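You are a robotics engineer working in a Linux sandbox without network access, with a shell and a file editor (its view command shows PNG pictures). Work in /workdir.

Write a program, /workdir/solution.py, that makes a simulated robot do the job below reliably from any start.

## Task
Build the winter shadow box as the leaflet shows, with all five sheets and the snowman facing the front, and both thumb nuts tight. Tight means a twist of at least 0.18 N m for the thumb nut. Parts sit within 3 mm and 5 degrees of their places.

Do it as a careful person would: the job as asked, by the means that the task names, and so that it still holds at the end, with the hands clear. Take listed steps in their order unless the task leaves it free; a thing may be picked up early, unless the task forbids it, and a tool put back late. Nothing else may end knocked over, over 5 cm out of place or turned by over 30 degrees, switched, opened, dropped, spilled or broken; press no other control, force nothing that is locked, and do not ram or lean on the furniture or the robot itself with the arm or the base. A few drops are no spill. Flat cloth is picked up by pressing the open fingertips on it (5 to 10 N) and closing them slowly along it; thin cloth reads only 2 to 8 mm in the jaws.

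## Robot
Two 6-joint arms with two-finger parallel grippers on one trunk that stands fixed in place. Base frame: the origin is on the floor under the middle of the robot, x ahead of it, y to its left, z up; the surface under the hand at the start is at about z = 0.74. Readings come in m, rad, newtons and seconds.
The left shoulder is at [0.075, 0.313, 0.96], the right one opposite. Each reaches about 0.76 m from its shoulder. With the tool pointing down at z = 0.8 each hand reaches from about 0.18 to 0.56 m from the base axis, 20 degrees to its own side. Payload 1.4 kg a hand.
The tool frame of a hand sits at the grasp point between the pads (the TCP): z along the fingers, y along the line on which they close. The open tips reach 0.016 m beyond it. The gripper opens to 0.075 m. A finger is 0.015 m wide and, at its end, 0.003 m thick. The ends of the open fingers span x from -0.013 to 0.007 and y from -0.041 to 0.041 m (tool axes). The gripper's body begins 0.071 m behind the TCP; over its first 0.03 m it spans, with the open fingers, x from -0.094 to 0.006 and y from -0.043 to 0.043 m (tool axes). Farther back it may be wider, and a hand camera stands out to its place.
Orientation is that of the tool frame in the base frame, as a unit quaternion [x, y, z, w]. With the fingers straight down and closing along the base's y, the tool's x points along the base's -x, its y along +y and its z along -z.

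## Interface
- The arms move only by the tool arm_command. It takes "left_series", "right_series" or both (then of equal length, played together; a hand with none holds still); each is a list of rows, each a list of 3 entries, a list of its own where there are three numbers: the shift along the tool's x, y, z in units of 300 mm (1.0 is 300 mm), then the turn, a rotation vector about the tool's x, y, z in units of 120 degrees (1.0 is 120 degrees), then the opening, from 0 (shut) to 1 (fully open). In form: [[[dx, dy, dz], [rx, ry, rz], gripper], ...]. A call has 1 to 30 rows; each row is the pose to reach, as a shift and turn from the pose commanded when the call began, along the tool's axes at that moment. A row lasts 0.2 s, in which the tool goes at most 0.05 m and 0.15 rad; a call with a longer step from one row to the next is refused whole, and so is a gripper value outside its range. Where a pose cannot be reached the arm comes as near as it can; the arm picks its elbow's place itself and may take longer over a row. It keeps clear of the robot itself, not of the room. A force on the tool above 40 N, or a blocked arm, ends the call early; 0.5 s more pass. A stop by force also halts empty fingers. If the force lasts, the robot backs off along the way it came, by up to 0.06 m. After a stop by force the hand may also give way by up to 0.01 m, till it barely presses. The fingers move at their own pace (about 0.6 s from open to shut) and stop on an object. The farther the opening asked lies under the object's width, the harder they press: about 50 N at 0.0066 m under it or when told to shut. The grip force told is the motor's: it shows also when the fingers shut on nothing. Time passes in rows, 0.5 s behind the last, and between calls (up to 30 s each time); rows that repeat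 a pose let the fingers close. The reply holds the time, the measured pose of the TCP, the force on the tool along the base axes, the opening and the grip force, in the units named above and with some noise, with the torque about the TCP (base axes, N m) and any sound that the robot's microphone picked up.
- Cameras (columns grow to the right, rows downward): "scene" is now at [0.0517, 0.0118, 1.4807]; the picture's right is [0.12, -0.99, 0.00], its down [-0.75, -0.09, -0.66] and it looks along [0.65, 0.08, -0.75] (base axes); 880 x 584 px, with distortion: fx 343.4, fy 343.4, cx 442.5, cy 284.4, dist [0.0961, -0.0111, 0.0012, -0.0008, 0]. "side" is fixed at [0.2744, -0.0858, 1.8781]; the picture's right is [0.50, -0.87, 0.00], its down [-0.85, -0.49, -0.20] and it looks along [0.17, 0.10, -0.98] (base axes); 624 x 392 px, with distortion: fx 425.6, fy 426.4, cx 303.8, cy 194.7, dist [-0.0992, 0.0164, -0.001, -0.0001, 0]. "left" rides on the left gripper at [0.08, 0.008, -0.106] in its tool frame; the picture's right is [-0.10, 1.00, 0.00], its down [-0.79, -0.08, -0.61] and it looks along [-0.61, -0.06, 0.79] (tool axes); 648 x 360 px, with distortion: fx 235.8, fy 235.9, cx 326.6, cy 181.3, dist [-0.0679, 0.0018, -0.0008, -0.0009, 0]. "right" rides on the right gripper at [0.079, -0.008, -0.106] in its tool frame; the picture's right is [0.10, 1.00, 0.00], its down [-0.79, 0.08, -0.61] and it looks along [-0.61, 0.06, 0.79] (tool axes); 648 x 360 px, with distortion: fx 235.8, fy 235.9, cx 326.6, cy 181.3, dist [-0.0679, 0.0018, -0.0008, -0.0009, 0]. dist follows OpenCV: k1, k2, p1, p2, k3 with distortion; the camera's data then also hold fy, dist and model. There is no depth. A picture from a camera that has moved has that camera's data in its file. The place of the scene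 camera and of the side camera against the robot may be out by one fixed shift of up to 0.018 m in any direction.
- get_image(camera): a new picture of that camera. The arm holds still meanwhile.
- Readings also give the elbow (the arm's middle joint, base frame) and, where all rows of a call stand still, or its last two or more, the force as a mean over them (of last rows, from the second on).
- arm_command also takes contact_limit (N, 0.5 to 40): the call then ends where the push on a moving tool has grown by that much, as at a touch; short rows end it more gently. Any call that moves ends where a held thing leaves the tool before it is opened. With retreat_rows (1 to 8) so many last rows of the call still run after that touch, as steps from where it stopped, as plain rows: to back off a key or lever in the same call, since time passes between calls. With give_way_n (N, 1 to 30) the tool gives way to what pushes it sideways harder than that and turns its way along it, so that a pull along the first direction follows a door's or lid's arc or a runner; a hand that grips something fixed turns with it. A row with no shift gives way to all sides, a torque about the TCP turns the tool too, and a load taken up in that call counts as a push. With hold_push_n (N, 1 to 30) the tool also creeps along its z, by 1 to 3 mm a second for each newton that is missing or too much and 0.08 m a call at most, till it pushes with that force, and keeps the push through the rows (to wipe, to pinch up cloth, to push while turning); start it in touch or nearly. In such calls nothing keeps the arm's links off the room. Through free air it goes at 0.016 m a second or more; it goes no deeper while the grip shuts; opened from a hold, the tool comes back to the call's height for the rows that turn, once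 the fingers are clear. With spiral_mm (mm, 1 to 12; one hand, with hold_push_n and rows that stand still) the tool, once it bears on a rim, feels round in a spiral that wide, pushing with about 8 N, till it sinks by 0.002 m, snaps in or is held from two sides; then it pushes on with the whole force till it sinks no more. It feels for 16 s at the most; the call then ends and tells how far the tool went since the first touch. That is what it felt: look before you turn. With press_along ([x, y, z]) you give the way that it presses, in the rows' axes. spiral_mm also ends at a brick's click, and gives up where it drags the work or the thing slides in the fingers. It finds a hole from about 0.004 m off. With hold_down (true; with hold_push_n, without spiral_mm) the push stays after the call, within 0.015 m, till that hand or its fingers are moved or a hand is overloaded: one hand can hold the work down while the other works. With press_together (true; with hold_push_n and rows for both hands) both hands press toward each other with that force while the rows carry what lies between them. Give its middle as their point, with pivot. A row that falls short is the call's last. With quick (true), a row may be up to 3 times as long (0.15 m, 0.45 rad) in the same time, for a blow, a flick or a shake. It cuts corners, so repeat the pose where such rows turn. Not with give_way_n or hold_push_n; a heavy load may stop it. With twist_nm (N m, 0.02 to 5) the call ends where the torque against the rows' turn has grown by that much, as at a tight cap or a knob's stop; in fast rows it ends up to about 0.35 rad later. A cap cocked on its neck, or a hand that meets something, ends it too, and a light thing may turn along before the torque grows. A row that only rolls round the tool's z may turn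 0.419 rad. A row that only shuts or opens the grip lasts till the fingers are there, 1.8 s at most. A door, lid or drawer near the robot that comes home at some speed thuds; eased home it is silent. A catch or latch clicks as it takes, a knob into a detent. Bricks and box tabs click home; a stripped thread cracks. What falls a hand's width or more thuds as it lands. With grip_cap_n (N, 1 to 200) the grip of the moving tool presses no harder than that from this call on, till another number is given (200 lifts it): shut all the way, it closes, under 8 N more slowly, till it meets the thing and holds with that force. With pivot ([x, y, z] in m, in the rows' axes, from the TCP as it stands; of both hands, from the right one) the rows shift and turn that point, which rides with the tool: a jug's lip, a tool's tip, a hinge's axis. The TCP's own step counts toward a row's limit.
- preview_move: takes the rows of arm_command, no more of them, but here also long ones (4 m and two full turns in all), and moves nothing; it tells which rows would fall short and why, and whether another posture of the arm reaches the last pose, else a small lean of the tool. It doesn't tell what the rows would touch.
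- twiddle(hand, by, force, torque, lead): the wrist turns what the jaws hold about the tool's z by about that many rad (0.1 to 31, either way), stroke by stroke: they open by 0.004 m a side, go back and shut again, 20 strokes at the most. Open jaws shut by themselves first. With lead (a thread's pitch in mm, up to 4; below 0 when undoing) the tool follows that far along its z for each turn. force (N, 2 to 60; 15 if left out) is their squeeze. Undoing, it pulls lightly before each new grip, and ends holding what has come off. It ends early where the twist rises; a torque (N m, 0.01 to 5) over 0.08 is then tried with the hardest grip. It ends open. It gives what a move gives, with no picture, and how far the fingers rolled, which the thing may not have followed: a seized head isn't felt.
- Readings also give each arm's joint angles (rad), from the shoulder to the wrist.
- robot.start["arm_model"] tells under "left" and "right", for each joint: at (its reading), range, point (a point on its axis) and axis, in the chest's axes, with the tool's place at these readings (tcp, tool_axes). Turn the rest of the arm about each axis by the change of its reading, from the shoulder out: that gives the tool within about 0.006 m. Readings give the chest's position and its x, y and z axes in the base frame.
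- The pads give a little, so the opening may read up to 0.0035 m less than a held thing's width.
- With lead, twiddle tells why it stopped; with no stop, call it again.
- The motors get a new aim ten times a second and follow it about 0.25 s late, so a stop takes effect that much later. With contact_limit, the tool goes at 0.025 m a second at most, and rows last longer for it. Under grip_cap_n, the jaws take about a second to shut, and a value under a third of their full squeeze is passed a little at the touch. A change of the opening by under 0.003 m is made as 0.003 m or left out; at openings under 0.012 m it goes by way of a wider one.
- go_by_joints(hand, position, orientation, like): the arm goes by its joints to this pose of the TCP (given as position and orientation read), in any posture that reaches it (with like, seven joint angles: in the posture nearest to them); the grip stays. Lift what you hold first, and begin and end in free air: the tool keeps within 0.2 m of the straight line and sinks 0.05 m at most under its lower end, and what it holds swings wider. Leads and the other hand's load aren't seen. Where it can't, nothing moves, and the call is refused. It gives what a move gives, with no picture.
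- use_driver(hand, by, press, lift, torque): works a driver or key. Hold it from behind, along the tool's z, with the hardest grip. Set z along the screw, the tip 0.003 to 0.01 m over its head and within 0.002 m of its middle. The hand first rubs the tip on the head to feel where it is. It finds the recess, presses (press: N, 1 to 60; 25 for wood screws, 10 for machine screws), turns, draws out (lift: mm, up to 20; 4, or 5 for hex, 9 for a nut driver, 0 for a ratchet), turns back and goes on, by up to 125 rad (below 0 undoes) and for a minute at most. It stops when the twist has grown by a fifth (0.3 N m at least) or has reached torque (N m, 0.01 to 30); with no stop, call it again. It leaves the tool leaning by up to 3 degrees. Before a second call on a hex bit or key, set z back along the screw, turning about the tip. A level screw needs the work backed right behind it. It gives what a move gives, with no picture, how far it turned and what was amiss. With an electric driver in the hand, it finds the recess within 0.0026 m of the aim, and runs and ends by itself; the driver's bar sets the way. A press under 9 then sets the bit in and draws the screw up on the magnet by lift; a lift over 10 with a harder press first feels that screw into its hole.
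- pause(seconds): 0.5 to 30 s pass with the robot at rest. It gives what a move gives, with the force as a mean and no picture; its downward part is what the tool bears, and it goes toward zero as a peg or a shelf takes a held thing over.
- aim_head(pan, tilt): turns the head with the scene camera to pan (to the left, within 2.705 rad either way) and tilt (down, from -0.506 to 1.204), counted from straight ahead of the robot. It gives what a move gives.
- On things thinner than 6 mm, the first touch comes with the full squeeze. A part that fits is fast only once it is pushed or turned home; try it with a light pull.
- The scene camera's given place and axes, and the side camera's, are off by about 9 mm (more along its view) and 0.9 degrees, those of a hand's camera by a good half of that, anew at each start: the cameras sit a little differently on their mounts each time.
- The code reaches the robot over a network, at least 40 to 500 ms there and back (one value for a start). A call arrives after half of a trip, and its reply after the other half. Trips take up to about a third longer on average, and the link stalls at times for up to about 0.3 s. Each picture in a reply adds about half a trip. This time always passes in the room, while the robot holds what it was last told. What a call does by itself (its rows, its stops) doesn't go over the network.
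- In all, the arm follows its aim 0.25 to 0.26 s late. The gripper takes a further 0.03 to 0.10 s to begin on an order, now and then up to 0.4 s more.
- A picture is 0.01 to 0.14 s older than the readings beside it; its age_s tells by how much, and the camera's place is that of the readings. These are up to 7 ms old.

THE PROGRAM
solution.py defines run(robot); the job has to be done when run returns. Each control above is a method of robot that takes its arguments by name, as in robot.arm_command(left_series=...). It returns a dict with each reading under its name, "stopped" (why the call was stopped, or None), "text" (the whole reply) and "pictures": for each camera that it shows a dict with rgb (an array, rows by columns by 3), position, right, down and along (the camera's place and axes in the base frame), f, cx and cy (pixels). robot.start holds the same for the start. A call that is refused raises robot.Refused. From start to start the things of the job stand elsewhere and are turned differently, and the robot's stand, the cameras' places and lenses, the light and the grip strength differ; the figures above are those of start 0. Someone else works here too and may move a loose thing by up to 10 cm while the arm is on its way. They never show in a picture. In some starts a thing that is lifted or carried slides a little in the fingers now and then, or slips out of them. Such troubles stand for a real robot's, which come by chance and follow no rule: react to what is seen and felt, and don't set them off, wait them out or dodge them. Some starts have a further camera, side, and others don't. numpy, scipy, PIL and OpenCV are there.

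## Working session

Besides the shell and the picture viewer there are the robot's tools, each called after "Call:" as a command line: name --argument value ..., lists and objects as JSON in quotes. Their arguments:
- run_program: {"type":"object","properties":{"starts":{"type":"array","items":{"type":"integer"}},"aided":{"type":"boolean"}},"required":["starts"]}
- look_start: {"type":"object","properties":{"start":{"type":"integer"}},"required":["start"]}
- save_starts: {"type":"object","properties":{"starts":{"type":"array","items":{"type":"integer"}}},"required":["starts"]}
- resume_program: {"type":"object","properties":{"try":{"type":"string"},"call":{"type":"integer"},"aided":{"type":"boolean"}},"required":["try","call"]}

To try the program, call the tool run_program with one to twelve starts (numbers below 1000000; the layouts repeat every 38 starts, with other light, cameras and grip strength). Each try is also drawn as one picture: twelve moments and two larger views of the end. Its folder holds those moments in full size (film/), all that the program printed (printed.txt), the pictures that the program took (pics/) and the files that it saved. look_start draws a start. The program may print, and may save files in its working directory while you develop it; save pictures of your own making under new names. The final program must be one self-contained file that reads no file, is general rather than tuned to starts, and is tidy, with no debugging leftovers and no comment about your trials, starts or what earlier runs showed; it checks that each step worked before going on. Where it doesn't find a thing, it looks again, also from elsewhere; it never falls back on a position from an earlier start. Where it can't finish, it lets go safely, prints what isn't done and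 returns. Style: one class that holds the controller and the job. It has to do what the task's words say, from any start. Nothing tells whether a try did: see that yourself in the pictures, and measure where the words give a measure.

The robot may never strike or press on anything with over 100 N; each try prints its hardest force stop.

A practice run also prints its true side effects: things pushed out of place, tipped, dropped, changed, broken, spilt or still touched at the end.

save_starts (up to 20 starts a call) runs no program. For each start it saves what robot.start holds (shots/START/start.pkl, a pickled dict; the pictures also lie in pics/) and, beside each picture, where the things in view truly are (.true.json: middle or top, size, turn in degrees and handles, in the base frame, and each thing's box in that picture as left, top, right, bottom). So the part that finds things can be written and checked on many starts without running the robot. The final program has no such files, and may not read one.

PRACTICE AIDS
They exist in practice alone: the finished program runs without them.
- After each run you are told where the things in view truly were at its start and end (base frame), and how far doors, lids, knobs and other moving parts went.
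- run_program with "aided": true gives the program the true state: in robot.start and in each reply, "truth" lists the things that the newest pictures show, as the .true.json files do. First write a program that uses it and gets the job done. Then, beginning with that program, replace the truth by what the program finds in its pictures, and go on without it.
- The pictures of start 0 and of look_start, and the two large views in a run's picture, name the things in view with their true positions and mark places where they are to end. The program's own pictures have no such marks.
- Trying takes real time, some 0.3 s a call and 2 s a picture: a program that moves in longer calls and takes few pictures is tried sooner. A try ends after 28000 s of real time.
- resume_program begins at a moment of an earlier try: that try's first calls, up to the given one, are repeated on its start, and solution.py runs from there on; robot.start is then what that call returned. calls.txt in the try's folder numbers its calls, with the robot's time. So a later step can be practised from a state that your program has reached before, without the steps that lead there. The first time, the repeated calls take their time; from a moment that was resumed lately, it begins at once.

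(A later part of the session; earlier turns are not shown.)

View /workdir/runs/065_start411/film.png

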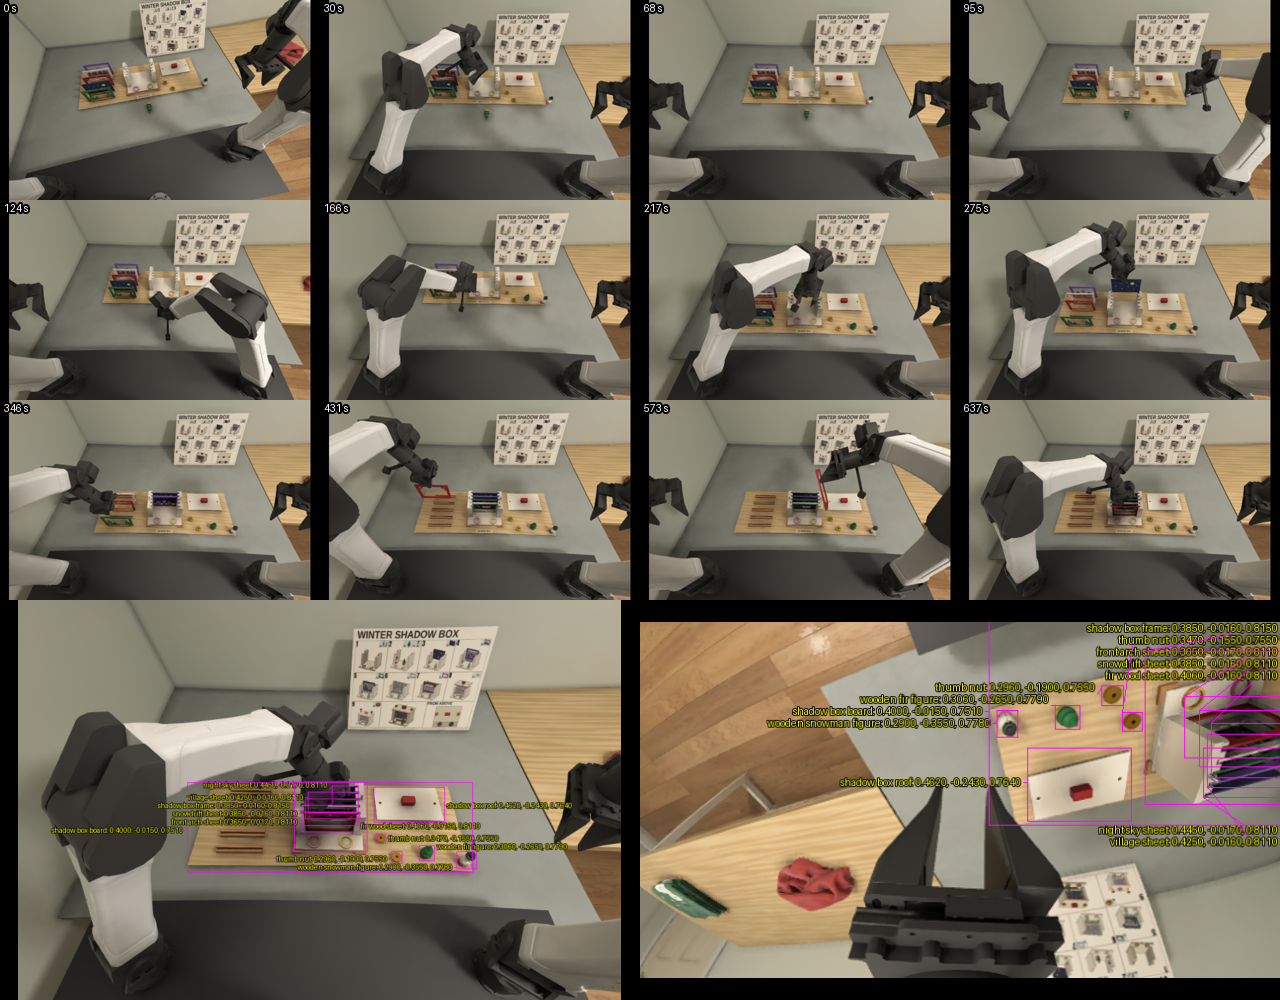

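```bash
cd /workdir && cat > t110.py <<'EOF'
from lib import *
b=from_state('064_start411',248); name='front arch'; b.racked={}
b.things['front arch'].pose=pose((2,2,0))
def to_seat(at,**o): return b.plan(name,at,[(0.0,b.box@SEATS[name][0],False)],rise=.118,**o)
rng=np.random.default_rng(0); G=list(rim_grips())
sel=[g for g in G if abs(logm(g[1][:3,:3])).sum()>-1]
for k in rng.choice(len(G),14):
  c,grasp,w=G[k]; t=time.time(); out=[]
  for hand in SIDE:
    n1=0; ok=[]
    for R in Rotation.random(9000,rng).as_matrix():
        if R[2,2]<0.3: continue
        p=rng.uniform((0.28,-0.25,0.22),(0.6,0.25,0.5)); at=pose(p+[0,0,.74],R)@pose(-SHEET_MIDDLE)
        poses=[at@grasp,at@grasp@pose((0,0,-.05))]
        if all(b.reserve(hand,T)>0.08 for T in poses):
            n1+=1; plan=to_seat(at,giver=hand,q=b.solve(hand,poses[0]))
            if plan: ok.append(np.r_[p,R[2,2],plan.cost])
    out.append((hand,n1,len(ok),*([np.mean(ok,0).round(2).tolist(),np.std(ok,0)[:3].round(2).tolist()] if ok else [])))
  print(w,(apply(grasp,PINCH)*1000).round(),grasp[:3,2].round(1),'%.1fs'%(time.time()-t),out)
EOF
python3 t110.py
```

```text
0.012 [  6. -64.  46.] [-0.9  0.   0.5] 0.4s [('left', 35, 0), ('right', 29, 1, [0.28, 0.05, 0.29, 0.48, 1.27], [0.0, 0.0, 0.0])]
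0.004 [ 0. 63. 60.] [ 0. -1.  0.] 5.6s [('left', 375, 55, [0.41, -0.04, 0.33, 0.59, 0.66], [0.09, 0.12, 0.08]), ('right', 377, 40, [0.45, 0.05, 0.32, 0.55, 1.09], [0.09, 0.12, 0.07])]
0.012 [-5. 64. 20.] [ 1.   0.  -0.3] 18.4s [('left', 499, 135, [0.43, -0.02, 0.34, 0.68, 1.03], [0.09, 0.13, 0.08]), ('right', 481, 0)]
0.004 [  0. -50.   4.] [0.  0.5 0.9] 0.4s [('left', 9, 2, [0.47, -0.15, 0.44, 0.33, 1.37], [0.02, 0.05, 0.04]), ('right', 6, 0)]
0.012 [  6. -50.   6.] [-0.7  0.7  0. ] 1.0s [('left', 225, 1, [0.35, 0.0, 0.3, 0.49, 0.56], [0.0, 0.0, 0.0]), ('right', 266, 17, [0.43, 0.03, 0.29, 0.56, 0.96], [0.09, 0.12, 0.06])]
0.012 [ -1. -50.  94.] [ 1.  -0.3  0. ] 9.6s [('left', 282, 0), ('right', 315, 0)]
0.012 [ -1. -22.  94.] [-1.  0.  0.] 1.0s [('left', 282, 0), ('right', 269, 0)]
0.012 [  1. -50.  94.] [-1.   0.3  0. ] 0.9s [('left', 311, 0), ('right', 269, 2, [0.33, 0.07, 0.3, 0.55, 1.52], [0.03, 0.18, 0.03])]
0.012 [-5. 22. 94.] [1.  0.3 0. ] 9.8s [('left', 305, 0), ('right', 280, 0)]
0.012 [  2. -64.  46.] [-0.7  0.  -0.7] 2.3s [('left', 472, 0), ('right', 474, 3, [0.36, 0.01, 0.27, 0.48, 1.39], [0.04, 0.07, 0.06])]
0.012 [ 2. 64. 60.] [-0.7  0.  -0.7] 2.1s [('left', 114, 9, [0.38, -0.05, 0.28, 0.5, 1.54], [0.08, 0.13, 0.05]), ('right', 121, 0)]
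0.004 [  0. -70.  60.] [ 0.   0.9 -0.5] 6.6s [('left', 368, 0), ('right', 362, 67, [0.42, 0.03, 0.33, 0.54, 0.63], [0.08, 0.12, 0.07])]
0.012 [-6. 64. 20.] [ 0.7  0.  -0.7] 20.3s [('left', 449, 0), ('right', 476, 0)]
0.012 [-1. 64. 46.] [-1.  0.  0.] 1.1s [('left', 439, 0), ('right', 458, 0)]
```

```bash
cd /workdir && sed -i 's/if R\[2,2\]<0.3: continue/if R[2,2]<-0.4: continue/; s/random(9000/random(2500/; s/len(G),14)/len(G),24)/; s/(0.28,-0.25,0.22),(0.6,0.25,0.5)/(0.3,-0.15,0.24),(0.5,0.15,0.4)/' t110.py && python3 t110.py
```

```text
0.012 [  6. -64.  46.] [-0.9  0.   0.5] 0.4s [('left', 87, 2, [0.37, -0.01, 0.39, -0.31, 1.58], [0.06, 0.1, 0.0]), ('right', 95, 2, [0.36, 0.07, 0.31, -0.11, 1.62], [0.01, 0.08, 0.05])]
0.004 [ 0. 63. 60.] [ 0. -1.  0.] 3.8s [('left', 154, 31, [0.4, 0.01, 0.31, 0.45, 0.72], [0.06, 0.09, 0.04]), ('right', 184, 36, [0.41, -0.0, 0.31, 0.41, 1.12], [0.05, 0.08, 0.05])]
0.012 [-5. 64. 20.] [ 1.   0.  -0.3] 8.2s [('left', 230, 54, [0.4, -0.01, 0.32, 0.74, 1.0], [0.05, 0.08, 0.05]), ('right', 212, 0)]
0.004 [  0. -50.   4.] [0.  0.5 0.9] 0.5s [('left', 67, 10, [0.4, 0.06, 0.32, -0.04, 0.88], [0.05, 0.09, 0.03]), ('right', 55, 5, [0.4, -0.04, 0.35, -0.02, 1.35], [0.07, 0.07, 0.03])]
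0.012 [  6. -50.   6.] [-0.7  0.7  0. ] 0.7s [('left', 139, 1, [0.3, -0.02, 0.29, 0.49, 1.21], [0.0, 0.0, 0.0]), ('right', 105, 18, [0.38, 0.03, 0.32, 0.38, 0.89], [0.05, 0.09, 0.05])]
0.012 [ -1. -50.  94.] [ 1.  -0.3  0. ] 5.4s [('left', 150, 0), ('right', 168, 0)]
0.012 [ -1. -22.  94.] [-1.  0.  0.] 0.9s [('left', 118, 0), ('right', 134, 0)]
0.012 [  1. -50.  94.] [-1.   0.3  0. ] 0.7s [('left', 148, 0), ('right', 145, 3, [0.44, 0.05, 0.3, 0.13, 1.42], [0.04, 0.1, 0.05])]
0.012 [-5. 22. 94.] [1.  0.3 0. ] 5.4s [('left', 146, 0), ('right', 146, 0)]
0.012 [  2. -64.  46.] [-0.7  0.  -0.7] 1.8s [('left', 243, 0), ('right', 251, 7, [0.38, 0.03, 0.29, 0.12, 1.33], [0.05, 0.06, 0.04])]
0.012 [ 2. 64. 60.] [-0.7  0.  -0.7] 4.1s [('left', 160, 28, [0.4, -0.01, 0.32, 0.07, 1.5], [0.05, 0.08, 0.05]), ('right', 139, 0)]
0.004 [  0. -70.  60.] [ 0.   0.9 -0.5] 3.9s [('left', 156, 0), ('right', 177, 45, [0.38, -0.0, 0.32, 0.51, 0.64], [0.06, 0.07, 0.04])]
0.012 [-6. 64. 20.] [ 0.7  0.  -0.7] 11.2s [('left', 263, 0), ('right', 236, 0)]
0.012 [-1. 64. 46.] [-1.  0.  0.] 0.7s [('left', 196, 1, [0.31, -0.01, 0.34, -0.3, 2.05], [0.0, 0.0, 0.0]), ('right', 199, 0)]
0.004 [  0. -70.  74.] [ 0.   0.7 -0.7] 5.4s [('left', 163, 0), ('right', 168, 55, [0.4, 0.02, 0.31, 0.46, 0.87], [0.05, 0.08, 0.05])]
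0.012 [ 5. 64. 74.] [-1.   0.  -0.3] 0.9s [('left', 210, 0), ('right', 206, 0)]
0.012 [-6. 64. 60.] [ 0.9  0.  -0.5] 9.0s [('left', 210, 0), ('right', 202, 0)]
0.012 [-1. 64. 20.] [-1.  0.  0.] 0.8s [('left', 222, 4, [0.35, -0.09, 0.31, -0.04, 1.19], [0.04, 0.07, 0.03]), ('right', 209, 1, [0.35, 0.14, 0.29, 0.1, 1.21], [0.0, 0.0, 0.0])]
0.012 [-2. 64. 20.] [ 0.5  0.  -0.9] 3.4s [('left', 207, 1, [0.34, 0.1, 0.25, 0.87, 1.4], [0.0, 0.0, 0.0]), ('right', 249, 0)]
0.012 [ -2. -64.  60.] [0.5 0.  0.9] 2.1s [('left', 164, 28, [0.41, 0.02, 0.33, 0.3, 0.7], [0.06, 0.08, 0.05]), ('right', 197, 49, [0.4, -0.02, 0.31, 0.29, 0.84], [0.06, 0.08, 0.05])]
0.004 [  0. -50.   4.] [0.  0.9 0.5] 0.7s [('left', 59, 14, [0.42, -0.01, 0.33, 0.04, 0.89], [0.05, 0.08, 0.05]), ('right', 69, 11, [0.4, -0.0, 0.32, 0.24, 0.92], [0.06, 0.07, 0.05])]
0.012 [ -6. -64.  46.] [0.7 0.  0.7] 0.6s [('left', 87, 12, [0.4, 0.04, 0.33, 0.13, 0.61], [0.05, 0.07, 0.05]), ('right', 80, 7, [0.42, -0.03, 0.3, 0.1, 1.0], [0.05, 0.1, 0.04])]
0.012 [ 3. 64. 60.] [-1.  0.  0.] 0.9s [('left', 203, 3, [0.36, -0.04, 0.27, 0.17, 1.59], [0.03, 0.07, 0.02]), ('right', 218, 0)]
0.012 [  6. -50.  94.] [-0.7 -0.7  0. ] 1.5s [('left', 184, 0), ('right', 171, 0)]
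```

```bash
cd /workdir && cat > p3.py <<'EOF'
from ed import sub
sub('i_handle.py','''    def plan_meeting(self, name, hand, grasp, to_seat):
        """A tool pose in which a hand that has a sheet in some grasp holds it out well to the other hand."""
''','''    def meetings(self, name, hand, grasp, to_seat):
        """Tool poses, the best first, in which a hand with a sheet in some grasp holds it out to the other hand."""
''')
sub('i_handle.py','''R[2, 2] > 0.3 and''','''R[2, 2] > -0.4 and''')
sub('i_handle.py','''[0] - R[2, 2], poses[0]))
        cost, T = min(meetings, key=lambda meeting: meeting[0], default=(math.inf, None))
        print("DBG meetings", hand, len(meetings), cost)
        return T if cost < math.inf else None
''','''[0] - R[2, 2] / 2, poses[0]))
        print("DBG meetings", hand, len(meetings), min((m[0] for m in meetings), default=9))
        return [T for cost, T in sorted(meetings, key=lambda meeting: meeting[0]) if cost < math.inf]
''')
sub('i_handle.py','''        return next((plan for plan in plans[:20]
                     if self.plan_meeting(name, plan.hand, plan.grasp, to_seat) is not None), None)
''','''        return next((plan for plan in plans[:60] if len(self.meetings(name, plan.hand, plan.grasp, to_seat)) > 3), None)
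''')
sub('i_handle.py','''            meeting = self.plan_meeting(name, hand, inv(self.things[name].pose), to_seat)
            if meeting is not None:
''','''            for meeting in self.meetings(name, hand, inv(self.things[name].pose), to_seat)[:1]:
''')
sub('e_control.py','(0.3, -0.12, 0.27), (0.48, 0.12, 0.42)','(0.3, -0.14, 0.25), (0.5, 0.14, 0.4)')
sub('/workdir/mk.py','''    st,call=None,0
    if len(sys.argv)>2:
        call=int(sys.argv[3]); st=base64.b64encode(zlib.compress(open(f'/workdir/runs/{sys.argv[2]}/state_{call}.pkl','rb').read())).decode()
    src+=open('/workdir/dev.py').read()+f'STATE={st!r}\\nCALL={call}\\n'+''','''    st=[(base64.b64encode(zlib.compress(open(f'/workdir/runs/{r}/state_{c}.pkl','rb').read())).decode(),int(c)) for r,c in zip(sys.argv[2::2],sys.argv[3::2])]
    src+=open('/workdir/dev.py').read()+f'STATES={st!r}\\n'+''')
sub('/workdir/dev.py','''    if STATE: vars(b).update(pickle.loads(zlib.decompress(base64.b64decode(STATE)))); b.robot = Counted(robot, CALL)
''','''    if STATES:
        state, call = min(((pickle.loads(zlib.decompress(base64.b64decode(s))), c) for s, c in STATES), key=lambda sc: sum(np.abs(np.subtract(sc[0]['reading'][h + '_joint angles'], robot.start[h + '_joint angles'])).sum() for h in SIDE))
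        vars(b).update(state); b.robot = Counted(robot, call)
''')
EOF
PYTHONPATH=. python3 p3.py && cat > lr <<'EOF'
#!/bin/bash
./lg $1 | grep -v "flip" | sed 's/\[[0-9]* p[0-9]*\] sight[^]]*\]//g' | grep -v '^ *$' | cut -c1-200
EOF
chmod +x lr; python3 mk.py b5.py 063_start401 138 064_start400 212 064_start402 146 064_start403 133 064_start404 218 064_start405 230 064_start406 199 064_start408 167 064_start410 231 064_start412 225
```

```text
(no output)
```

Call:
resume_program --try "063_start401" --call 138 --aided true

```text
start 401: the program ran to its end; ended at 770 s after 169 calls; force stops 0; side effects: none; picture: runs/066_start401/film.png
truly, at the start (base frame, m): night sky sheet middle [0.482, 0.173, 0.799], turned -90.0 degrees; village sheet middle [0.617, 0.173, 0.799], turned -90.0 degrees; fir wood sheet middle [0.437, 0.173, 0.799], turned -90.0 degrees; snowdrift sheet middle [0.572, 0.173, 0.799], turned -90.0 degrees; front arch sheet middle [0.527, 0.173, 0.799], turned -90.0 degrees; shadow box roof middle [0.585, -0.29, 0.764], turned -90.0 degrees; wooden snowman figure middle [0.598, -0.437, 0.769], turned -22.0 degrees; wooden fir figure middle [0.407, -0.317, 0.779], turned 26.0 degrees; thumb nut middle [0.472, -0.202, 0.755], turned 90.0 degrees; thumb nut middle [0.424, -0.232, 0.755], turned -132.0 degrees
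truly, at the end (base frame, m): night sky sheet middle [0.454, -0.062, 0.811], turned -90.0 degrees; village sheet middle [0.5, 0.173, 0.799], turned -90.0 degrees; fir wood sheet middle [0.32, 0.175, 0.799], turned -90.0 degrees; snowdrift sheet middle [0.455, 0.173, 0.799], turned -90.0 degrees; front arch sheet middle [0.41, 0.173, 0.799], turned -90.0 degrees; shadow box roof middle [0.469, -0.289, 0.764], turned -90.0 degrees; wooden snowman figure middle [0.331, -0.398, 0.778], turned -51.0 degrees; wooden fir figure middle [0.295, -0.311, 0.779], turned 30.0 degrees; thumb nut middle [0.355, -0.201, 0.755], turned 90.0 degrees; thumb nut middle [0.307, -0.231, 0.755], turned -132.0 degrees; shadow box frame middle [0.394, -0.062, 0.815], turned -90.0 degrees; shadow box board middle [0.409, -0.061, 0.751], turned -90.0 degrees
Starting over: the night sky sheet cannot be made out
Not done (test) night sky [([0.454, -0.062, 0.811], -90, 0)]
=== end call 307 clock 769.4 cpu 74
```

Call:
resume_program --try "064_start400" --call 212 --aided true

```text
start 400: the program ran to its end; ended at 593 s after 73 calls; force stops 0; side effects: none; picture: runs/067_start400/film.png
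truly, at the start (base frame, m): night sky sheet middle [0.482, 0.223, 0.799], turned -90.0 degrees; village sheet middle [0.617, 0.223, 0.799], turned -90.0 degrees; fir wood sheet middle [0.437, 0.223, 0.799], turned -90.0 degrees; snowdrift sheet middle [0.572, 0.223, 0.799], turned -90.0 degrees; front arch sheet middle [0.527, 0.223, 0.799], turned -90.0 degrees; shadow box roof middle [0.585, -0.24, 0.764], turned -90.0 degrees; wooden snowman figure middle [0.342, -0.282, 0.752], turned 83.0 degrees; wooden fir figure middle [0.436, -0.387, 0.77], turned 21.0 degrees; thumb nut middle [0.487, -0.197, 0.755], turned -64.0 degrees; thumb nut middle [0.452, -0.256, 0.755], turned 13.0 degrees
truly, at the end (base frame, m): night sky sheet middle [0.447, -0.015, 0.811], turned -90.0 degrees; village sheet middle [0.427, -0.014, 0.811], turned -90.0 degrees; fir wood sheet middle [0.407, -0.014, 0.811], turned -90.0 degrees; snowdrift sheet middle [0.444, 0.221, 0.799], turned -90.0 degrees; front arch sheet middle [0.406, 0.222, 0.799], turned -90.0 degrees; shadow box roof middle [0.463, -0.241, 0.764], turned -90.0 degrees; wooden snowman figure middle [0.295, -0.157, 0.778], turned -107.0 degrees; wooden fir figure middle [0.306, -0.353, 0.779], turned 102.0 degrees; thumb nut middle [0.364, -0.198, 0.755], turned -64.0 degrees; thumb nut middle [0.329, -0.257, 0.755], turned 13.0 degrees; shadow box frame middle [0.388, -0.014, 0.815], turned -90.0 degrees; shadow box board middle [0.402, -0.013, 0.751], turned -90.0 degrees; leaflet middle [0.791, -0.243, 0.873], turned -87.0 degrees
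Not done (test) fir wood [([0.407, -0.014, 0.811], -90, 0)]
=== end call 285 clock 592.4 cpu 50
```

Call:
resume_program --try "064_start404" --call 218 --aided true

```text
start 404: the program ran to its end; ended at 787 s after 133 calls; force stops 0; side effects: none; picture: runs/068_start404/film.png
truly, at the start (base frame, m): night sky sheet middle [0.532, 0.223, 0.799], turned -90.0 degrees; village sheet middle [0.667, 0.223, 0.799], turned -90.0 degrees; fir wood sheet middle [0.487, 0.223, 0.799], turned -90.0 degrees; snowdrift sheet middle [0.622, 0.223, 0.799], turned -90.0 degrees; front arch sheet middle [0.577, 0.223, 0.799], turned -90.0 degrees; shadow box roof middle [0.635, -0.24, 0.764], turned -90.0 degrees; wooden snowman figure middle [0.527, -0.386, 0.769], turned 62.0 degrees; wooden fir figure middle [0.385, -0.2, 0.752], turned -116.0 degrees; thumb nut middle [0.533, -0.163, 0.755], turned -91.0 degrees; thumb nut middle [0.487, -0.212, 0.755], turned 90.0 degrees
truly, at the end (base frame, m): night sky sheet middle [0.447, -0.014, 0.811], turned -90.0 degrees; village sheet middle [0.427, -0.014, 0.811], turned -90.0 degrees; fir wood sheet middle [0.407, -0.014, 0.811], turned -90.0 degrees; snowdrift sheet middle [0.387, -0.014, 0.811], turned -90.0 degrees; front arch sheet middle [0.403, 0.221, 0.799], turned -90.0 degrees; shadow box roof middle [0.463, -0.241, 0.764], turned -90.0 degrees; wooden snowman figure middle [0.336, -0.351, 0.778], turned -86.0 degrees; wooden fir figure middle [0.293, -0.276, 0.779], turned 75.0 degrees; thumb nut middle [0.359, -0.164, 0.755], turned -91.0 degrees; thumb nut middle [0.314, -0.213, 0.755], turned 90.0 degrees; shadow box frame middle [0.387, -0.014, 0.815], turned -90.0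 degrees; shadow box board middle [0.402, -0.013, 0.751], turned -90.0 degrees
Starting over: the snowdrift sheet cannot be made out
Not done (test) snowdrift [([0.387, -0.014, 0.811], -90, 0)]
=== end call 351 clock 787.2 cpu 124
```

Call:
resume_program --try "064_start405" --call 230 --aided true

```text
start 405: the program ran to its end; ended at 577 s after 55 calls; force stops 0; side effects: none; picture: runs/069_start405/film.png
truly, at the start (base frame, m): night sky sheet middle [0.482, 0.273, 0.799], turned -90.0 degrees; village sheet middle [0.617, 0.273, 0.799], turned -90.0 degrees; fir wood sheet middle [0.437, 0.273, 0.799], turned -90.0 degrees; snowdrift sheet middle [0.572, 0.273, 0.799], turned -90.0 degrees; front arch sheet middle [0.527, 0.273, 0.799], turned -90.0 degrees; shadow box roof middle [0.593, -0.268, 0.764], turned -106.0 degrees; wooden snowman figure middle [0.408, -0.381, 0.752], turned -177.0 degrees; wooden fir figure middle [0.335, -0.201, 0.753], turned -40.0 degrees; thumb nut middle [0.472, -0.081, 0.755], turned 104.0 degrees; thumb nut middle [0.437, -0.162, 0.755], turned 90.0 degrees; shadow box frame middle [0.513, 0.038, 0.815], turned -90.0 degrees; shadow box board middle [0.527, 0.038, 0.751], turned -90.0 degrees
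truly, at the end (base frame, m): night sky sheet middle [0.443, 0.037, 0.811], turned -90.0 degrees; village sheet middle [0.423, 0.037, 0.811], turned -90.0 degrees; fir wood sheet middle [0.403, 0.038, 0.811], turned -90.0 degrees; snowdrift sheet middle [0.443, 0.271, 0.799], turned -90.0 degrees; front arch sheet middle [0.398, 0.271, 0.799], turned -90.0 degrees; shadow box roof middle [0.468, -0.269, 0.764], turned -106.0 degrees; wooden snowman figure middle [0.322, -0.303, 0.778], turned 2.0 degrees; wooden fir figure middle [0.353, -0.225, 0.779], turned -45.0 degrees; thumb nut middle [0.345, -0.082, 0.755], turned 104.0 degrees; thumb nut middle [0.31, -0.163, 0.755], turned 90.0 degrees; shadow box frame middle [0.383, 0.037, 0.815], turned -90.0 degrees; shadow box board middle [0.398, 0.037, 0.751], turned -90.0 degrees
Not done (test) fir wood [([0.403, 0.038, 0.811], -90, 0)]
=== end call 285 clock 576.8 cpu 30
```

Call:
resume_program --try "064_start408" --call 167 --aided true

```text
start 408: the program ran to its end; ended at 421 s after 28 calls; force stops 0; side effects: none; picture: runs/070_start408/film.png
truly, at the start (base frame, m): night sky sheet middle [0.482, 0.273, 0.799], turned -90.0 degrees; village sheet middle [0.617, 0.273, 0.799], turned -90.0 degrees; fir wood sheet middle [0.437, 0.273, 0.799], turned -90.0 degrees; snowdrift sheet middle [0.572, 0.273, 0.799], turned -90.0 degrees; front arch sheet middle [0.527, 0.273, 0.799], turned -90.0 degrees; shadow box roof middle [0.6, -0.211, 0.764], turned -72.0 degrees; wooden snowman figure middle [0.467, -0.263, 0.778], turned 9.0 degrees; wooden fir figure middle [0.426, -0.215, 0.779], turned 47.0 degrees; thumb nut middle [0.472, -0.102, 0.755], turned 90.0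 degrees; thumb nut middle [0.421, -0.121, 0.755], turned -63.0 degrees
truly, at the end (base frame, m): night sky sheet middle [0.435, 0.038, 0.811], turned -90.0 degrees; village sheet middle [0.376, 0.038, 0.793], turned 91.0 degrees; fir wood sheet middle [0.3, 0.274, 0.799], turned -90.0 degrees; snowdrift sheet middle [0.435, 0.273, 0.799], turned -90.0 degrees; front arch sheet middle [0.39, 0.273, 0.799], turned -90.0 degrees; shadow box roof middle [0.467, -0.21, 0.764], turned -72.0 degrees; wooden snowman figure middle [0.334, -0.262, 0.778], turned 9.0 degrees; wooden fir figure middle [0.292, -0.214, 0.779], turned 48.0 degrees; thumb nut middle [0.337, -0.101, 0.755], turned 90.0 degrees; thumb nut middle [0.286, -0.12, 0.755], turned -63.0 degrees
Starting over: no hand can carry the village from where it is
Starting over: no hand can carry the village from where it is
Starting over: no hand can carry the village from where it is
Starting over: no hand can carry the village from where it is
Starting over: no hand can carry the village from where it is
Starting over: no hand can carry the village from where it is
=== end call 195 clock 420.7 cpu 632
```

Call:
resume_program --try "064_start412" --call 225 --aided true

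```text
start 412: the program ran to its end; ended at 556 s after 69 calls; force stops 0; side effects: none; picture: runs/071_start412/film.png
truly, at the start (base frame, m): night sky sheet middle [0.482, 0.373, 0.799], turned -90.0 degrees; village sheet middle [0.617, 0.373, 0.799], turned -90.0 degrees; fir wood sheet middle [0.437, 0.373, 0.799], turned -90.0 degrees; snowdrift sheet middle [0.572, 0.373, 0.799], turned -90.0 degrees; front arch sheet middle [0.527, 0.373, 0.799], turned -90.0 degrees; shadow box roof middle [0.585, -0.09, 0.764], turned -90.0 degrees; wooden snowman figure middle [0.485, -0.154, 0.778], turned -177.0 degrees; wooden fir figure middle [0.323, -0.101, 0.752], turned 93.0 degrees; thumb nut middle [0.485, -0.043, 0.755], turned -23.0 degrees; thumb nut middle [0.437, -0.062, 0.755], turned 90.0 degrees
truly, at the end (base frame, m): night sky sheet middle [0.455, 0.137, 0.811], turned -89.0 degrees; village sheet middle [0.435, 0.138, 0.811], turned -90.0 degrees; fir wood sheet middle [0.415, 0.137, 0.811], turned -90.0 degrees; snowdrift sheet middle [0.395, 0.137, 0.811], turned -90.0 degrees; front arch sheet middle [0.375, 0.138, 0.811], turned -90.0 degrees; shadow box roof middle [0.472, -0.09, 0.764], turned -89.0 degrees; wooden snowman figure middle [0.373, -0.155, 0.778], turned -175.0 degrees; wooden fir figure middle [0.31, -0.204, 0.779], turned 23.0 degrees; thumb nut middle [0.371, -0.044, 0.755], turned -23.0 degrees; thumb nut middle [0.324, -0.063, 0.755], turned 91.0 degrees; shadow box frame middle [0.395, 0.137, 0.815], turned -90.0 degrees; shadow box board middle [0.409, 0.138, 0.751], turned -90.0 degrees
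Not done (test) front arch [([0.375, 0.138, 0.811], -90, 0)]
=== end call 294 clock 556.0 cpu 31
```

```bash
cd /workdir && for r in 066_start401 067_start400 068_start404 069_start405 071_start412; do echo "## $r"; ./lr $r | grep -v "^lowered\|^approach\|^sits\|^at grasp"; done; echo; ./lr 070_start408 | head -12; ./lr 070_start408 | grep -c meetings
```

```text
## 066_start401
located night sky 0.59 307 [-28.9 244.2  19.4] TRUE [0.1 0.1 0.9] yaw -180 vs 0.2 tilt 30 vs 29
located night sky 0.55 960 [-30.2 245.2  21.1] TRUE [ 2.3 -0.5 -0.4] yaw -180 vs -0.8 tilt 30 vs 30
plan night sky 0.44 right 0.022 [60. -0. 21.] yaw 89 pitch 25 yaw 90 pitch 25
[172 p11] refit night sky 0.66 64 [-0.7  1.   0.7] TRUE [ 3.3 -1.4 -0.9] yaw -180 vs -0.2 tilt 30 vs 30
[175 p12] refit night sky 0.8 64 [ 1.   0.1 -1.2] TRUE [ 2.  -1.5  0.1] yaw -180 vs -0.3 tilt 30 vs 30
gripped 0.0099 [ -0.9   1.2   0.2 -15.9  -6.6   0.4]
located night sky 0.67 475 [-28.9 244.7  21.2] TRUE [ 0.8  0.9 -0.6] yaw -180 vs -0.0 tilt 30 vs 30
located night sky 0.43 1014 [-29.5 246.6  28.5] TRUE [ 2.2 -1.5 -7.3] yaw -180 vs 0.8 tilt 30 vs 31
located night sky 0.43 1353 [-31.3 244.9  27.1] TRUE [ 3.3 -0.  -6.4] yaw -180 vs 0.7 tilt 30 vs 30
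Starting over: the night sky sheet cannot be made out
During handling of the above exception, another exception occurred:
located night sky 0.66 454 [-28.8 245.   21.1] TRUE [1.6 0.6 0. ] yaw -180 vs -0.5 tilt 30 vs 31
located night sky 0.63 823 [-30.7 245.1  20.3] TRUE [2.1 0.4 0.1] yaw -180 vs -0.1 tilt 30 vs 29
plan night sky 0.65 left 0.022 [60. -0. 21.] yaw -90 pitch 35 yaw -90 pitch 35
[249 p39] refit night sky 0.77 44 [ 2.1 -3.2 -2.3] TRUE [-0.1  3.7  2.3] yaw -180 vs -0.1 tilt 30 vs 29
[251 p40] refit night sky 0.85 46 [0.4 0.3 1. ] TRUE [-0.1  3.3  1.5] yaw -180 vs -0.1 tilt 30 vs 30
gripped 0.0103 [ 1.4 -1.7  1.2  4.7  6.7 -4.3]
located night sky 0.69 382 [-24.7 244.8   9.3] TRUE [-1.9  0.1 -0.2] yaw -180 vs -0.2 tilt 0 vs 3
located night sky 0.68 806 [-31.1 245.3   9.2] TRUE [ 1.5 -0.3 -0.2] yaw -180 vs 0.0 tilt 0 vs 1
plan night sky 0.41 left 0.022 [60.  0. 21.] yaw -90 pitch 35 yaw -90 pitch 35
[287 p52] refit night sky 0.97 68 [ 0.1 -0.6  1. ] TRUE [ 1.5  0.3 -1.1] yaw -180 vs -0.0 tilt 0 vs 0
[289 p53] refit night sky 0.87 68 [0.2 4.6 3.4] TRUE [ 1.4 -2.5 -3.4] yaw -180 vs -0.1 tilt 0 vs 1
gripped 0.003 [ 0.2 -0.   1.1 -2.9  1.1 -3.8]
held night sky  0.83 116 [ -6.8  -0.3   0.4   5.3 -29.1   2.7] TRUE [ 0.7 -0.9  0.7] yaw -180 vs 0.1 tilt 1 vs 2
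hover [ -0.1   0.3 105.5  -3.    0.8   0.6]
refit night sky 0.96 27 [-0.3  0.  -0.3] TRUE [0.2 0.  0.3] yaw -180 vs -0.1 tilt 0 vs 0
Not done (test) night sky [([0.454, -0.062, 0.811], -90, 0)]
=== end call 307 clock 769.4 cpu 74
## 067_start400
located fir wood 0.69 408 [-64.8 236.3  10.3] TRUE [-0.7 -1.4 -0.6] yaw -180 vs 1.4 tilt 55 vs 54
located fir wood 0.64 878 [-65.9 235.9  11. ] TRUE [-0.1 -0.9 -0.7] yaw -180 vs 2.6 tilt 55 vs 55
rescues 3 [('left', 0.49, 0.012, array([-3.5, 64. , 74. ])), ('left', 0.57, 0.012, array([ -3.5, -64. ,  74. ])), ('right', 0.63, 0.012, array([ -3.5, -64. ,  74. ]))]
meetings left 22 0.81417527901399
plan fir wood 0.49 left 0.03 [-65.9 235.9  11. ] yaw 1 pitch 35 yaw 1 pitch 35
[246 p11] refit fir wood 0.83 63 [-0.6 -0.7 -0.4] TRUE [ 0.5 -0.3 -0.2] yaw -180 vs 2.4 tilt 55 vs 55
[248 p12] refit fir wood 0.76 79 [0.8 0.1 0.4] TRUE [-0.5 -0.5 -0.4] yaw -180 vs 2.2 tilt 55 vs 55
gripped 0.0112 [ 1.5 -1.1  0.5  4.2  4.2  3.6]
meetings left 9 0.8464191171335151
located fir wood 0.68 251 [-24.2 -36.1 239.7] TRUE [ 0.2  0.8 -1.4] yaw 128 vs -54.0 tilt 13 vs 13
plan fir wood 0.63 right 0.022 [20.  0. 21.] yaw 36 pitch 44 yaw 90 pitch 35
[265 p16] refit fir wood 0.94 62 [ 1.3 -0.3 -0.8] TRUE [-1.4  1.5 -1.4] yaw 128 vs -54.1 tilt 13 vs 13
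[267 p17] refit fir wood 0.95 62 [-0.6  0.  -0.4] TRUE [-0.7  1.5 -0.8] yaw 128 vs -54.0 tilt 13 vs 12
gripped 0.0029 [ 1.   0.1  1.4 -2.5  3.2 -3.2]
held fir wood  0.92 115 [ 0.1  0.2  0.4  2.   1.9 -4.5] TRUE [ 0.4 -0.4 -2.1] yaw -180 vs -0.2 tilt 0 vs 0
hover [ -0.4  -0.5 105.7  -4.2   0.9   2.3]
refit fir wood 0.97 29 [-0.6  0.  -0. ] TRUE [-0.5 -0.   0. ] yaw -180 vs -0.2 tilt 0 vs 0
Not done (test) fir wood [([0.407, -0.014, 0.811], -90, 0)]
=== end call 285 clock 592.4 cpu 50
## 068_start404
located snowdrift 0.88 337 [102.  182.3  22.2] TRUE [ 1.5 -1.3  1.6] yaw -91 vs 42.5 tilt 90 vs 89
located snowdrift 0.77 916 [102.2 181.1  25.7] TRUE [ 1.1 -0.1 -0.5] yaw -91 vs -145.9 tilt 90 vs 90
rescues 57 [('left', -0.01, 0.012, array([  1., -22.,  94.])), ('left', 0.04, 0.012, array([ 1., 22., 94.])), ('left', 0.07, 0.012, array([-0.6, 22. , 94. ])), ('left', 0.08, 0.012, array([  1., -64.,
meetings left 0 9
meetings left 0 9
meetings left 0 9
meetings left 0 9
meetings left 63 0.17683721804097796
plan snowdrift 0.1 left 0.03 [102.2 181.1  25.7] yaw 89 pitch -0 yaw 89 pitch -0
[247 p10] refit snowdrift 0.8 138 [ 1.2 -1.  -0.6] TRUE [-0.2  0.9 -0.1] yaw -91 vs 164.7 tilt 90 vs 90
[249 p11] refit snowdrift 0.84 134 [-0.4  1.1 -0. ] TRUE [ 0.1 -0.2 -0.2] yaw -91 vs 124.4 tilt 90 vs 90
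gripped 0.0113 [ -0.1   3.7   5.1 -13.4   0.2   1.2]
meetings left 56 0.4854562355503522
located snowdrift 0.41 260 [ 205.  -218.   200.2] TRUE [-271.4  105.9   30.5] yaw 104 vs -73.9 tilt 26 vs 32
located snowdrift 0.3 365 [ 277.  -145.3  284.6] TRUE [-319.3   98.7   12.3] yaw 104 vs 126.3 tilt 27 vs 121
Starting over: the snowdrift sheet cannot be made out
held snowdrift  0.72 184 [-2.3 -1.3 -1.9 -0.7 -1.9 -0.9] TRUE [ 0.4 -1.7 -0.2] yaw -92 vs 69.4 tilt 89 vs 89
hover [-16.8   0.5   0.4   2.6   0.   -1.1]
located snowdrift 0.73 531 [103.9 181.3  24.9] TRUE [ 0.1 -0.3  0.3] yaw -91 vs -164.0 tilt 90 vs 90
located snowdrift 0.73 1100 [101.7 180.9  25.8] TRUE [ 1.5  0.1 -0.6] yaw -91 vs -113.3 tilt 90 vs 90
rescues 58 [('left', -0.01, 0.012, array([  1., -22.,  94.])), ('left', 0.03, 0.012, array([ 1., 22., 94.])), ('left', 0.06, 0.012, array([-0.6, 22. , 94. ])), ('left', 0.2, 0.012, array([ -0.6, -64. 
meetings left 0 9
meetings left 0 9
meetings left 0 9
meetings left 23 0.36681323916826714
plan snowdrift 0.2 left 0.03 [101.7 180.9  25.8] yaw -91 pitch 15 yaw -91 pitch 15
[305 p28] refit snowdrift 0.88 141 [ 1.1 -1.4 -0.7] TRUE [0.3 1.4 0.1] yaw -91 vs -41.8 tilt 90 vs 90
[307 p29] refit snowdrift 0.92 138 [-0.7  0.4  0.1] TRUE [ 0.9  1.1 -0.1] yaw -91 vs -23.6 tilt 90 vs 90
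gripped 0.011 [ 1.3 -4.6  6.  12.5  0.4 -3.3]
meetings left 29 0.29681252852870843
located snowdrift 0.39 209 [228.9 -99.3 193.8] TRUE [-213.   188.5   63.7] yaw 66 vs -116.0 tilt 35 vs 36
located snowdrift 0.68 239 [ 43.6  76.8 259.8] TRUE [ 1.2  0.9 -3.6] yaw 66 vs -103.3 tilt 35 vs 33
plan snowdrift 0.53 right 0.022 [ 0.  0. 21.] yaw -14 pitch 45 yaw 90 pitch 25
[326 p34] refit snowdrift 0.95 58 [-0.8  0.3 -0.5] TRUE [ 1.9  0.8 -2.8] yaw 66 vs -103.0 tilt 35 vs 34
[328 p35] refit snowdrift 0.93 57 [-0.6  0.2 -0.3] TRUE [ 2.7  1.1 -2.3] yaw 66 vs -102.8 tilt 35 vs 35
gripped 0.0032 [ 3.4  1.   3.6 -5.5  8.3  3.2]
held snowdrift  0.87 121 [  1.2  -0.3  -1.7  -1.8 -10.9   0.1] TRUE [ 0.3  0.4 -0.4] yaw -180 vs -0.0 tilt 1 vs 0
hover [ -0.6  -0.3 104.7  -3.6   2.2   0.5]
refit snowdrift 1.0 31 [-0.1  0.   0.3] TRUE [-0.1 -0.  -0.3] yaw -180 vs -0.1 tilt 0 vs 0
Not done (test) snowdrift [([0.387, -0.014, 0.811], -90, 0)]
=== end call 351 clock 787.2 cpu 124
## 069_start405
located fir wood 0.8 582 [ 27.4  40.9 104.6] TRUE [-0.5 -0.3 -1.3] yaw 179 vs -0.3 tilt 39 vs 39
located fir wood 0.75 1295 [ 27.4  40.7 104.1] TRUE [-0.7 -0.3 -0.9] yaw 179 vs -0.2 tilt 39 vs 39
plan fir wood 0.54 right 0.022 [20. -0. 21.] yaw 89 pitch 64 yaw 90 pitch 25
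[262 p11] refit fir wood 0.98 54 [-1.  -0.6 -0.6] TRUE [ 0.5  0.4 -0.3] yaw 179 vs -0.2 tilt 39 vs 39
[264 p12] refit fir wood 1.0 59 [-0.6 -0.1 -0.1] TRUE [ 1.   0.4 -0.2] yaw 179 vs -0.2 tilt 39 vs 39
gripped 0.0031 [ 0.4 -0.1 -0.8  1.8 -0.3  1.6]
held fir wood  0.92 113 [ 0.5 -0.2  1.3  1.3  6.1 -2.4] TRUE [ 0.  -0.7 -2.1] yaw -180 vs -0.2 tilt 1 vs 1
hover [ -0.1  -0.3 103.5  -1.8   4.2   2.4]
refit fir wood 1.0 37 [ 0.4 -0.  -0.1] TRUE [-0.2  1.   0.1] yaw -180 vs -0.0 tilt 0 vs 0
Not done (test) fir wood [([0.403, 0.038, 0.811], -90, 0)]
=== end call 285 clock 576.8 cpu 30
## 071_start412
located front arch 0.78 720 [157.6 269.2   7.6] TRUE [-2.1  1.   2.6] yaw -166 vs -167.9 tilt 95 vs 94
located front arch 0.67 1148 [157.7 268.9   7.3] TRUE [-2.1  1.3  2.9] yaw -166 vs -170.0 tilt 95 vs 94
rescues 11 [('left', 0.6, 0.012, array([-6.1, 64. , 46. ])), ('left', 0.62, 0.012, array([-1.6, 64. , 20. ])), ('left', 0.63, 0.012, array([ -1.6, -64. ,  20. ])), ('left', 0.69, 0.012, array([-6.1, 6
meetings left 49 0.23843693875906946
plan front arch 0.6 left 0.03 [157.7 268.9   7.3] yaw 14 pitch 26 yaw 14 pitch 26
[249 p8] refit front arch 0.79 161 [ 0.2 -0.6  4. ] TRUE [-2.2  2.1  0.4] yaw -166 vs -165.0 tilt 95 vs 96
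[251 p9] refit front arch 0.8 154 [-0.6  0.6 -0.2] TRUE [-1.6  1.6  0.8] yaw -166 vs -165.3 tilt 95 vs 96
gripped 0.0109 [-1.  -0.   0.5 -3.1 -4.5 -0.6]
meetings left 46 0.32662538457012147
located front arch 0.56 388 [109.3 -85.3 274.7] TRUE [-1.3  0.3 -1.2] yaw 116 vs -56.0 tilt 27 vs 27
plan front arch 0.67 right 0.022 [-20.   0.  21.] yaw 34 pitch 55 yaw 90 pitch 35
[267 p13] refit front arch 0.67 66 [-0.2 -0.8 -0.3] TRUE [-1.3  0.4 -1.4] yaw 116 vs -56.3 tilt 27 vs 27
[269 p14] refit front arch 0.67 69 [-0.3 -0.4 -0.4] TRUE [-0.9  0.7 -1. ] yaw 116 vs -56.7 tilt 27 vs 27
gripped 0.0031 [ 0.4 -0.5  1.7  4.3 -2.2  8.2]
held front arch  0.8 174 [-1.9 -0.3  1.6  2.4 -7.7  4.6] TRUE [-0.7 -0.2 -2.7] yaw -179 vs 0.2 tilt 1 vs 1
hover [  0.7   1.2 107.5   2.5   3.5   2.4]
refit front arch 1.0 28 [ 0.  -0.  -0.7] TRUE [0.  1.  0.7] yaw -180 vs -0.1 tilt 0 vs 0
Not done (test) front arch [([0.375, 0.138, 0.811], -90, 0)]
=== end call 294 clock 556.0 cpu 31

located village 0.83 636 [51.6 -0.  52.3] TRUE [-0.6  0.2 -0.3] yaw 1 vs -92.3 tilt 88 vs 89
located village 0.79 1255 [51.3  0.1 52.9] TRUE [-0.3  0.1 -1. ] yaw 1 vs -92.7 tilt 88 vs 89
sits village [11.3  0.1 31.9] TRUE [-0.3  0.1 -1. ] yaw 1 vs -92.7 tilt 88 vs 89
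rescues 15 [('left', -0.0, 0.012, array([ 1., 22., 94.])), ('right', 0.25, 0.012, array([-1.6, 22. , 94. ])), ('left', 0.32, 0.012, array([-3.5, 22. , 94. ])), ('right', 0.38, 0.012, array([-1.9, 22. 
meetings left 0 9
meetings right 0 9
meetings left 0 9
meetings right 0 9
meetings left 0 9
meetings left 0 9
meetings left 0 9
meetings left 0 9
90
```

```bash
cd /workdir && sed -n '/^def depth_map/,$p' src/d_colour.py; ./lg 064_start408 | grep -n "sticks" ; ./lr 064_start408 | grep -B14 -A3 "sticks" | cut -c1-160
```

```text
def depth_map(view, solids):
    """How far each pixel looks before it meets one of the solids or the robot."""
    seen = apply(inv(view.pose), solid_points(solids, 0.003))
    seen = seen[seen[:, 2] > 0.02]
    columns, rows = np.clip(np.rint(to_pixels(view, seen)).astype(int), 0, view.size - 1).T
    depth = np.full(view.covered.shape, 9, np.float32)
    np.minimum.at(depth, (rows, columns), seen[:, 2])
    return cv2.erode(depth, np.ones((3, 3))) * (view.covered == 0)


def sheet_merits(views, part, middles, demand):
    """How well a sheet's borders match the views' tint at many poses of its middle; each that shows costs demand."""
    merits = 0
    for view in views:
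        seen = inv(view.pose) @ middles
        points = part.borders @ seen[:, None, :3, :3].swapaxes(2, 3) + seen[:, None, None, :3, 3]
        pixels, depths = to_pixels(view, points), points[:, 0, :, 2]
        on, off = lookup(view, view.tint, pixels).swapaxes(0, 1)
        shown = (depths > 0.02) & (depths < lookup(view, view.depth, pixels[:, 0]))
        facing = np.abs((seen[:, :3, 0] * unit(seen[:, :3, 3])).sum(1, keepdims=True))
        matches = on * (1 - np.minimum(2 * facing, 0.85) * off) - demand
        merits = merits + (shown * matches * np.minimum(facing + 0.25, 0.7)).mean(1)
    return merits


def mark_merit(view, part, T, solids):
    """How much a view speaks for a sheet's front being where a pose has it, by the marks that should show there."""
    marks = apply(T, part.marks)
    marks = marks[in_sight(view, marks, solids) & (unit(marks - view.pose[:3, 3]) @ T[:3, 0] > 0.3)]
    rings = marks[:, None] + np.array([1.5, 5.5])[:, None, None, None] * (circle(0, MM, 8)[:, :2] @ T[:3, 1:3].T)
    inner, outer = np.stack([lookup(view, view.soft[..., k], project(view, rings)) for k in range(3)], -1)
    contrast = np.linalg.norm(inner - np.median(outer, 1, keepdims=True), axis=-1).max(1)
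    return float((ramp(contrast, 0.5, 1.5) - 0.5).sum())


def evolve(merits_of, poses, random):
    """The best pose that is bred from some, by ever finer changes; merits_of is also told how far this has come."""
    merits, flips = merits_of(poses, 0.0), Rotation.create_group("O").as_matrix()
    for share in np.linspace(0, 1, 36):
        count = int(400 * 0.03 ** share)
        parents = poses[np.argsort(-merits)[:count]]
        young = parents.repeat(2400 // count, 0)
        changes = random.normal(size=(len(young), 6)) * 0.1 ** (share * random.uniform(0.5, 1.3, (len(young), 1)))
        young[:, :3, 3] += 0.012 * changes[:, :3]
        young[:, :3, :3] = young[:, :3, :3] @ Rotation.from_rotvec(0.2 * changes[:, 3:]).as_matrix()
        young[::5, :3, :3] = young[::5, :3, :3] @ random.choice(flips, len(young[::5]))
        young[::2400 // count] = parents
        merits = merits_of(young, share).reshape(count, -1)
        poses, merits = young.reshape(count, -1, 4, 4)[range(count), merits.argmax(1)], merits.max(1)
    return poses[merits.argmax()]
67:Starting over: the night sky sheet sticks in its slot
[91 p26] refit night sky 0.96 68 [ 0.1 -0.1  0.8] TRUE [ 0.5  0.1 -0.8] yaw -180 vs -0.1 tilt 0 vs 0
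approach [ 0.  -0.3  0.9]
[93 p27] refit night sky 0.97 68 [-0.4  1.   0.3] TRUE [ 0.9  0.1 -0.3] yaw -180 vs -0.0 tilt 0 vs 1
approach [1.  0.1 1.6]
at grasp [ 0.6 -1.   1.5  4.4 -0.9 -3.5]
gripped 0.0029 [ 0.7 -0.3  1.8  2.  -0.3 -1.3]
held night sky  0.92 119 [-0.9 -0.1  1.8 -3.  -4.5 -1.7] TRUE [-0.1 -0.7 -1.5] yaw -180 vs -0.5 tilt 1 vs 1
hover [ -1.    0.2 106.4  -1.1   7.6   1.1]
lowered [-0.1 -1.2 78.  -0.4  4.  -2.2]
lowered [ 0.3 -0.9 56.2 -1.  -0.4 -0.2]
lowered [ 0.3 -0.5 32.8 -4.1 -4.4  0.9]
lowered [-0.2 -1.   7.8 -8.4 -6.  -0.3]
lowered [-0.5 -0.4  6.7 -5.2 -3.2 -0.2]
lowered [-1.4  0.3  5.  -2.6  0.9 -1.2]
Starting over: the night sky sheet sticks in its slot
held night sky  0.73 118 [ 1.4  0.1 -3.7  3.5 45.7 -5.4] TRUE [ 0.1  1.  -3.7] yaw -180 vs -0.5 tilt 1 vs 3
hover [-1.6  0.9 20.   2.7  0.9  0.9]
lowered [  0.   -3.1  16.9 -12.   -2.5   5.2]
```

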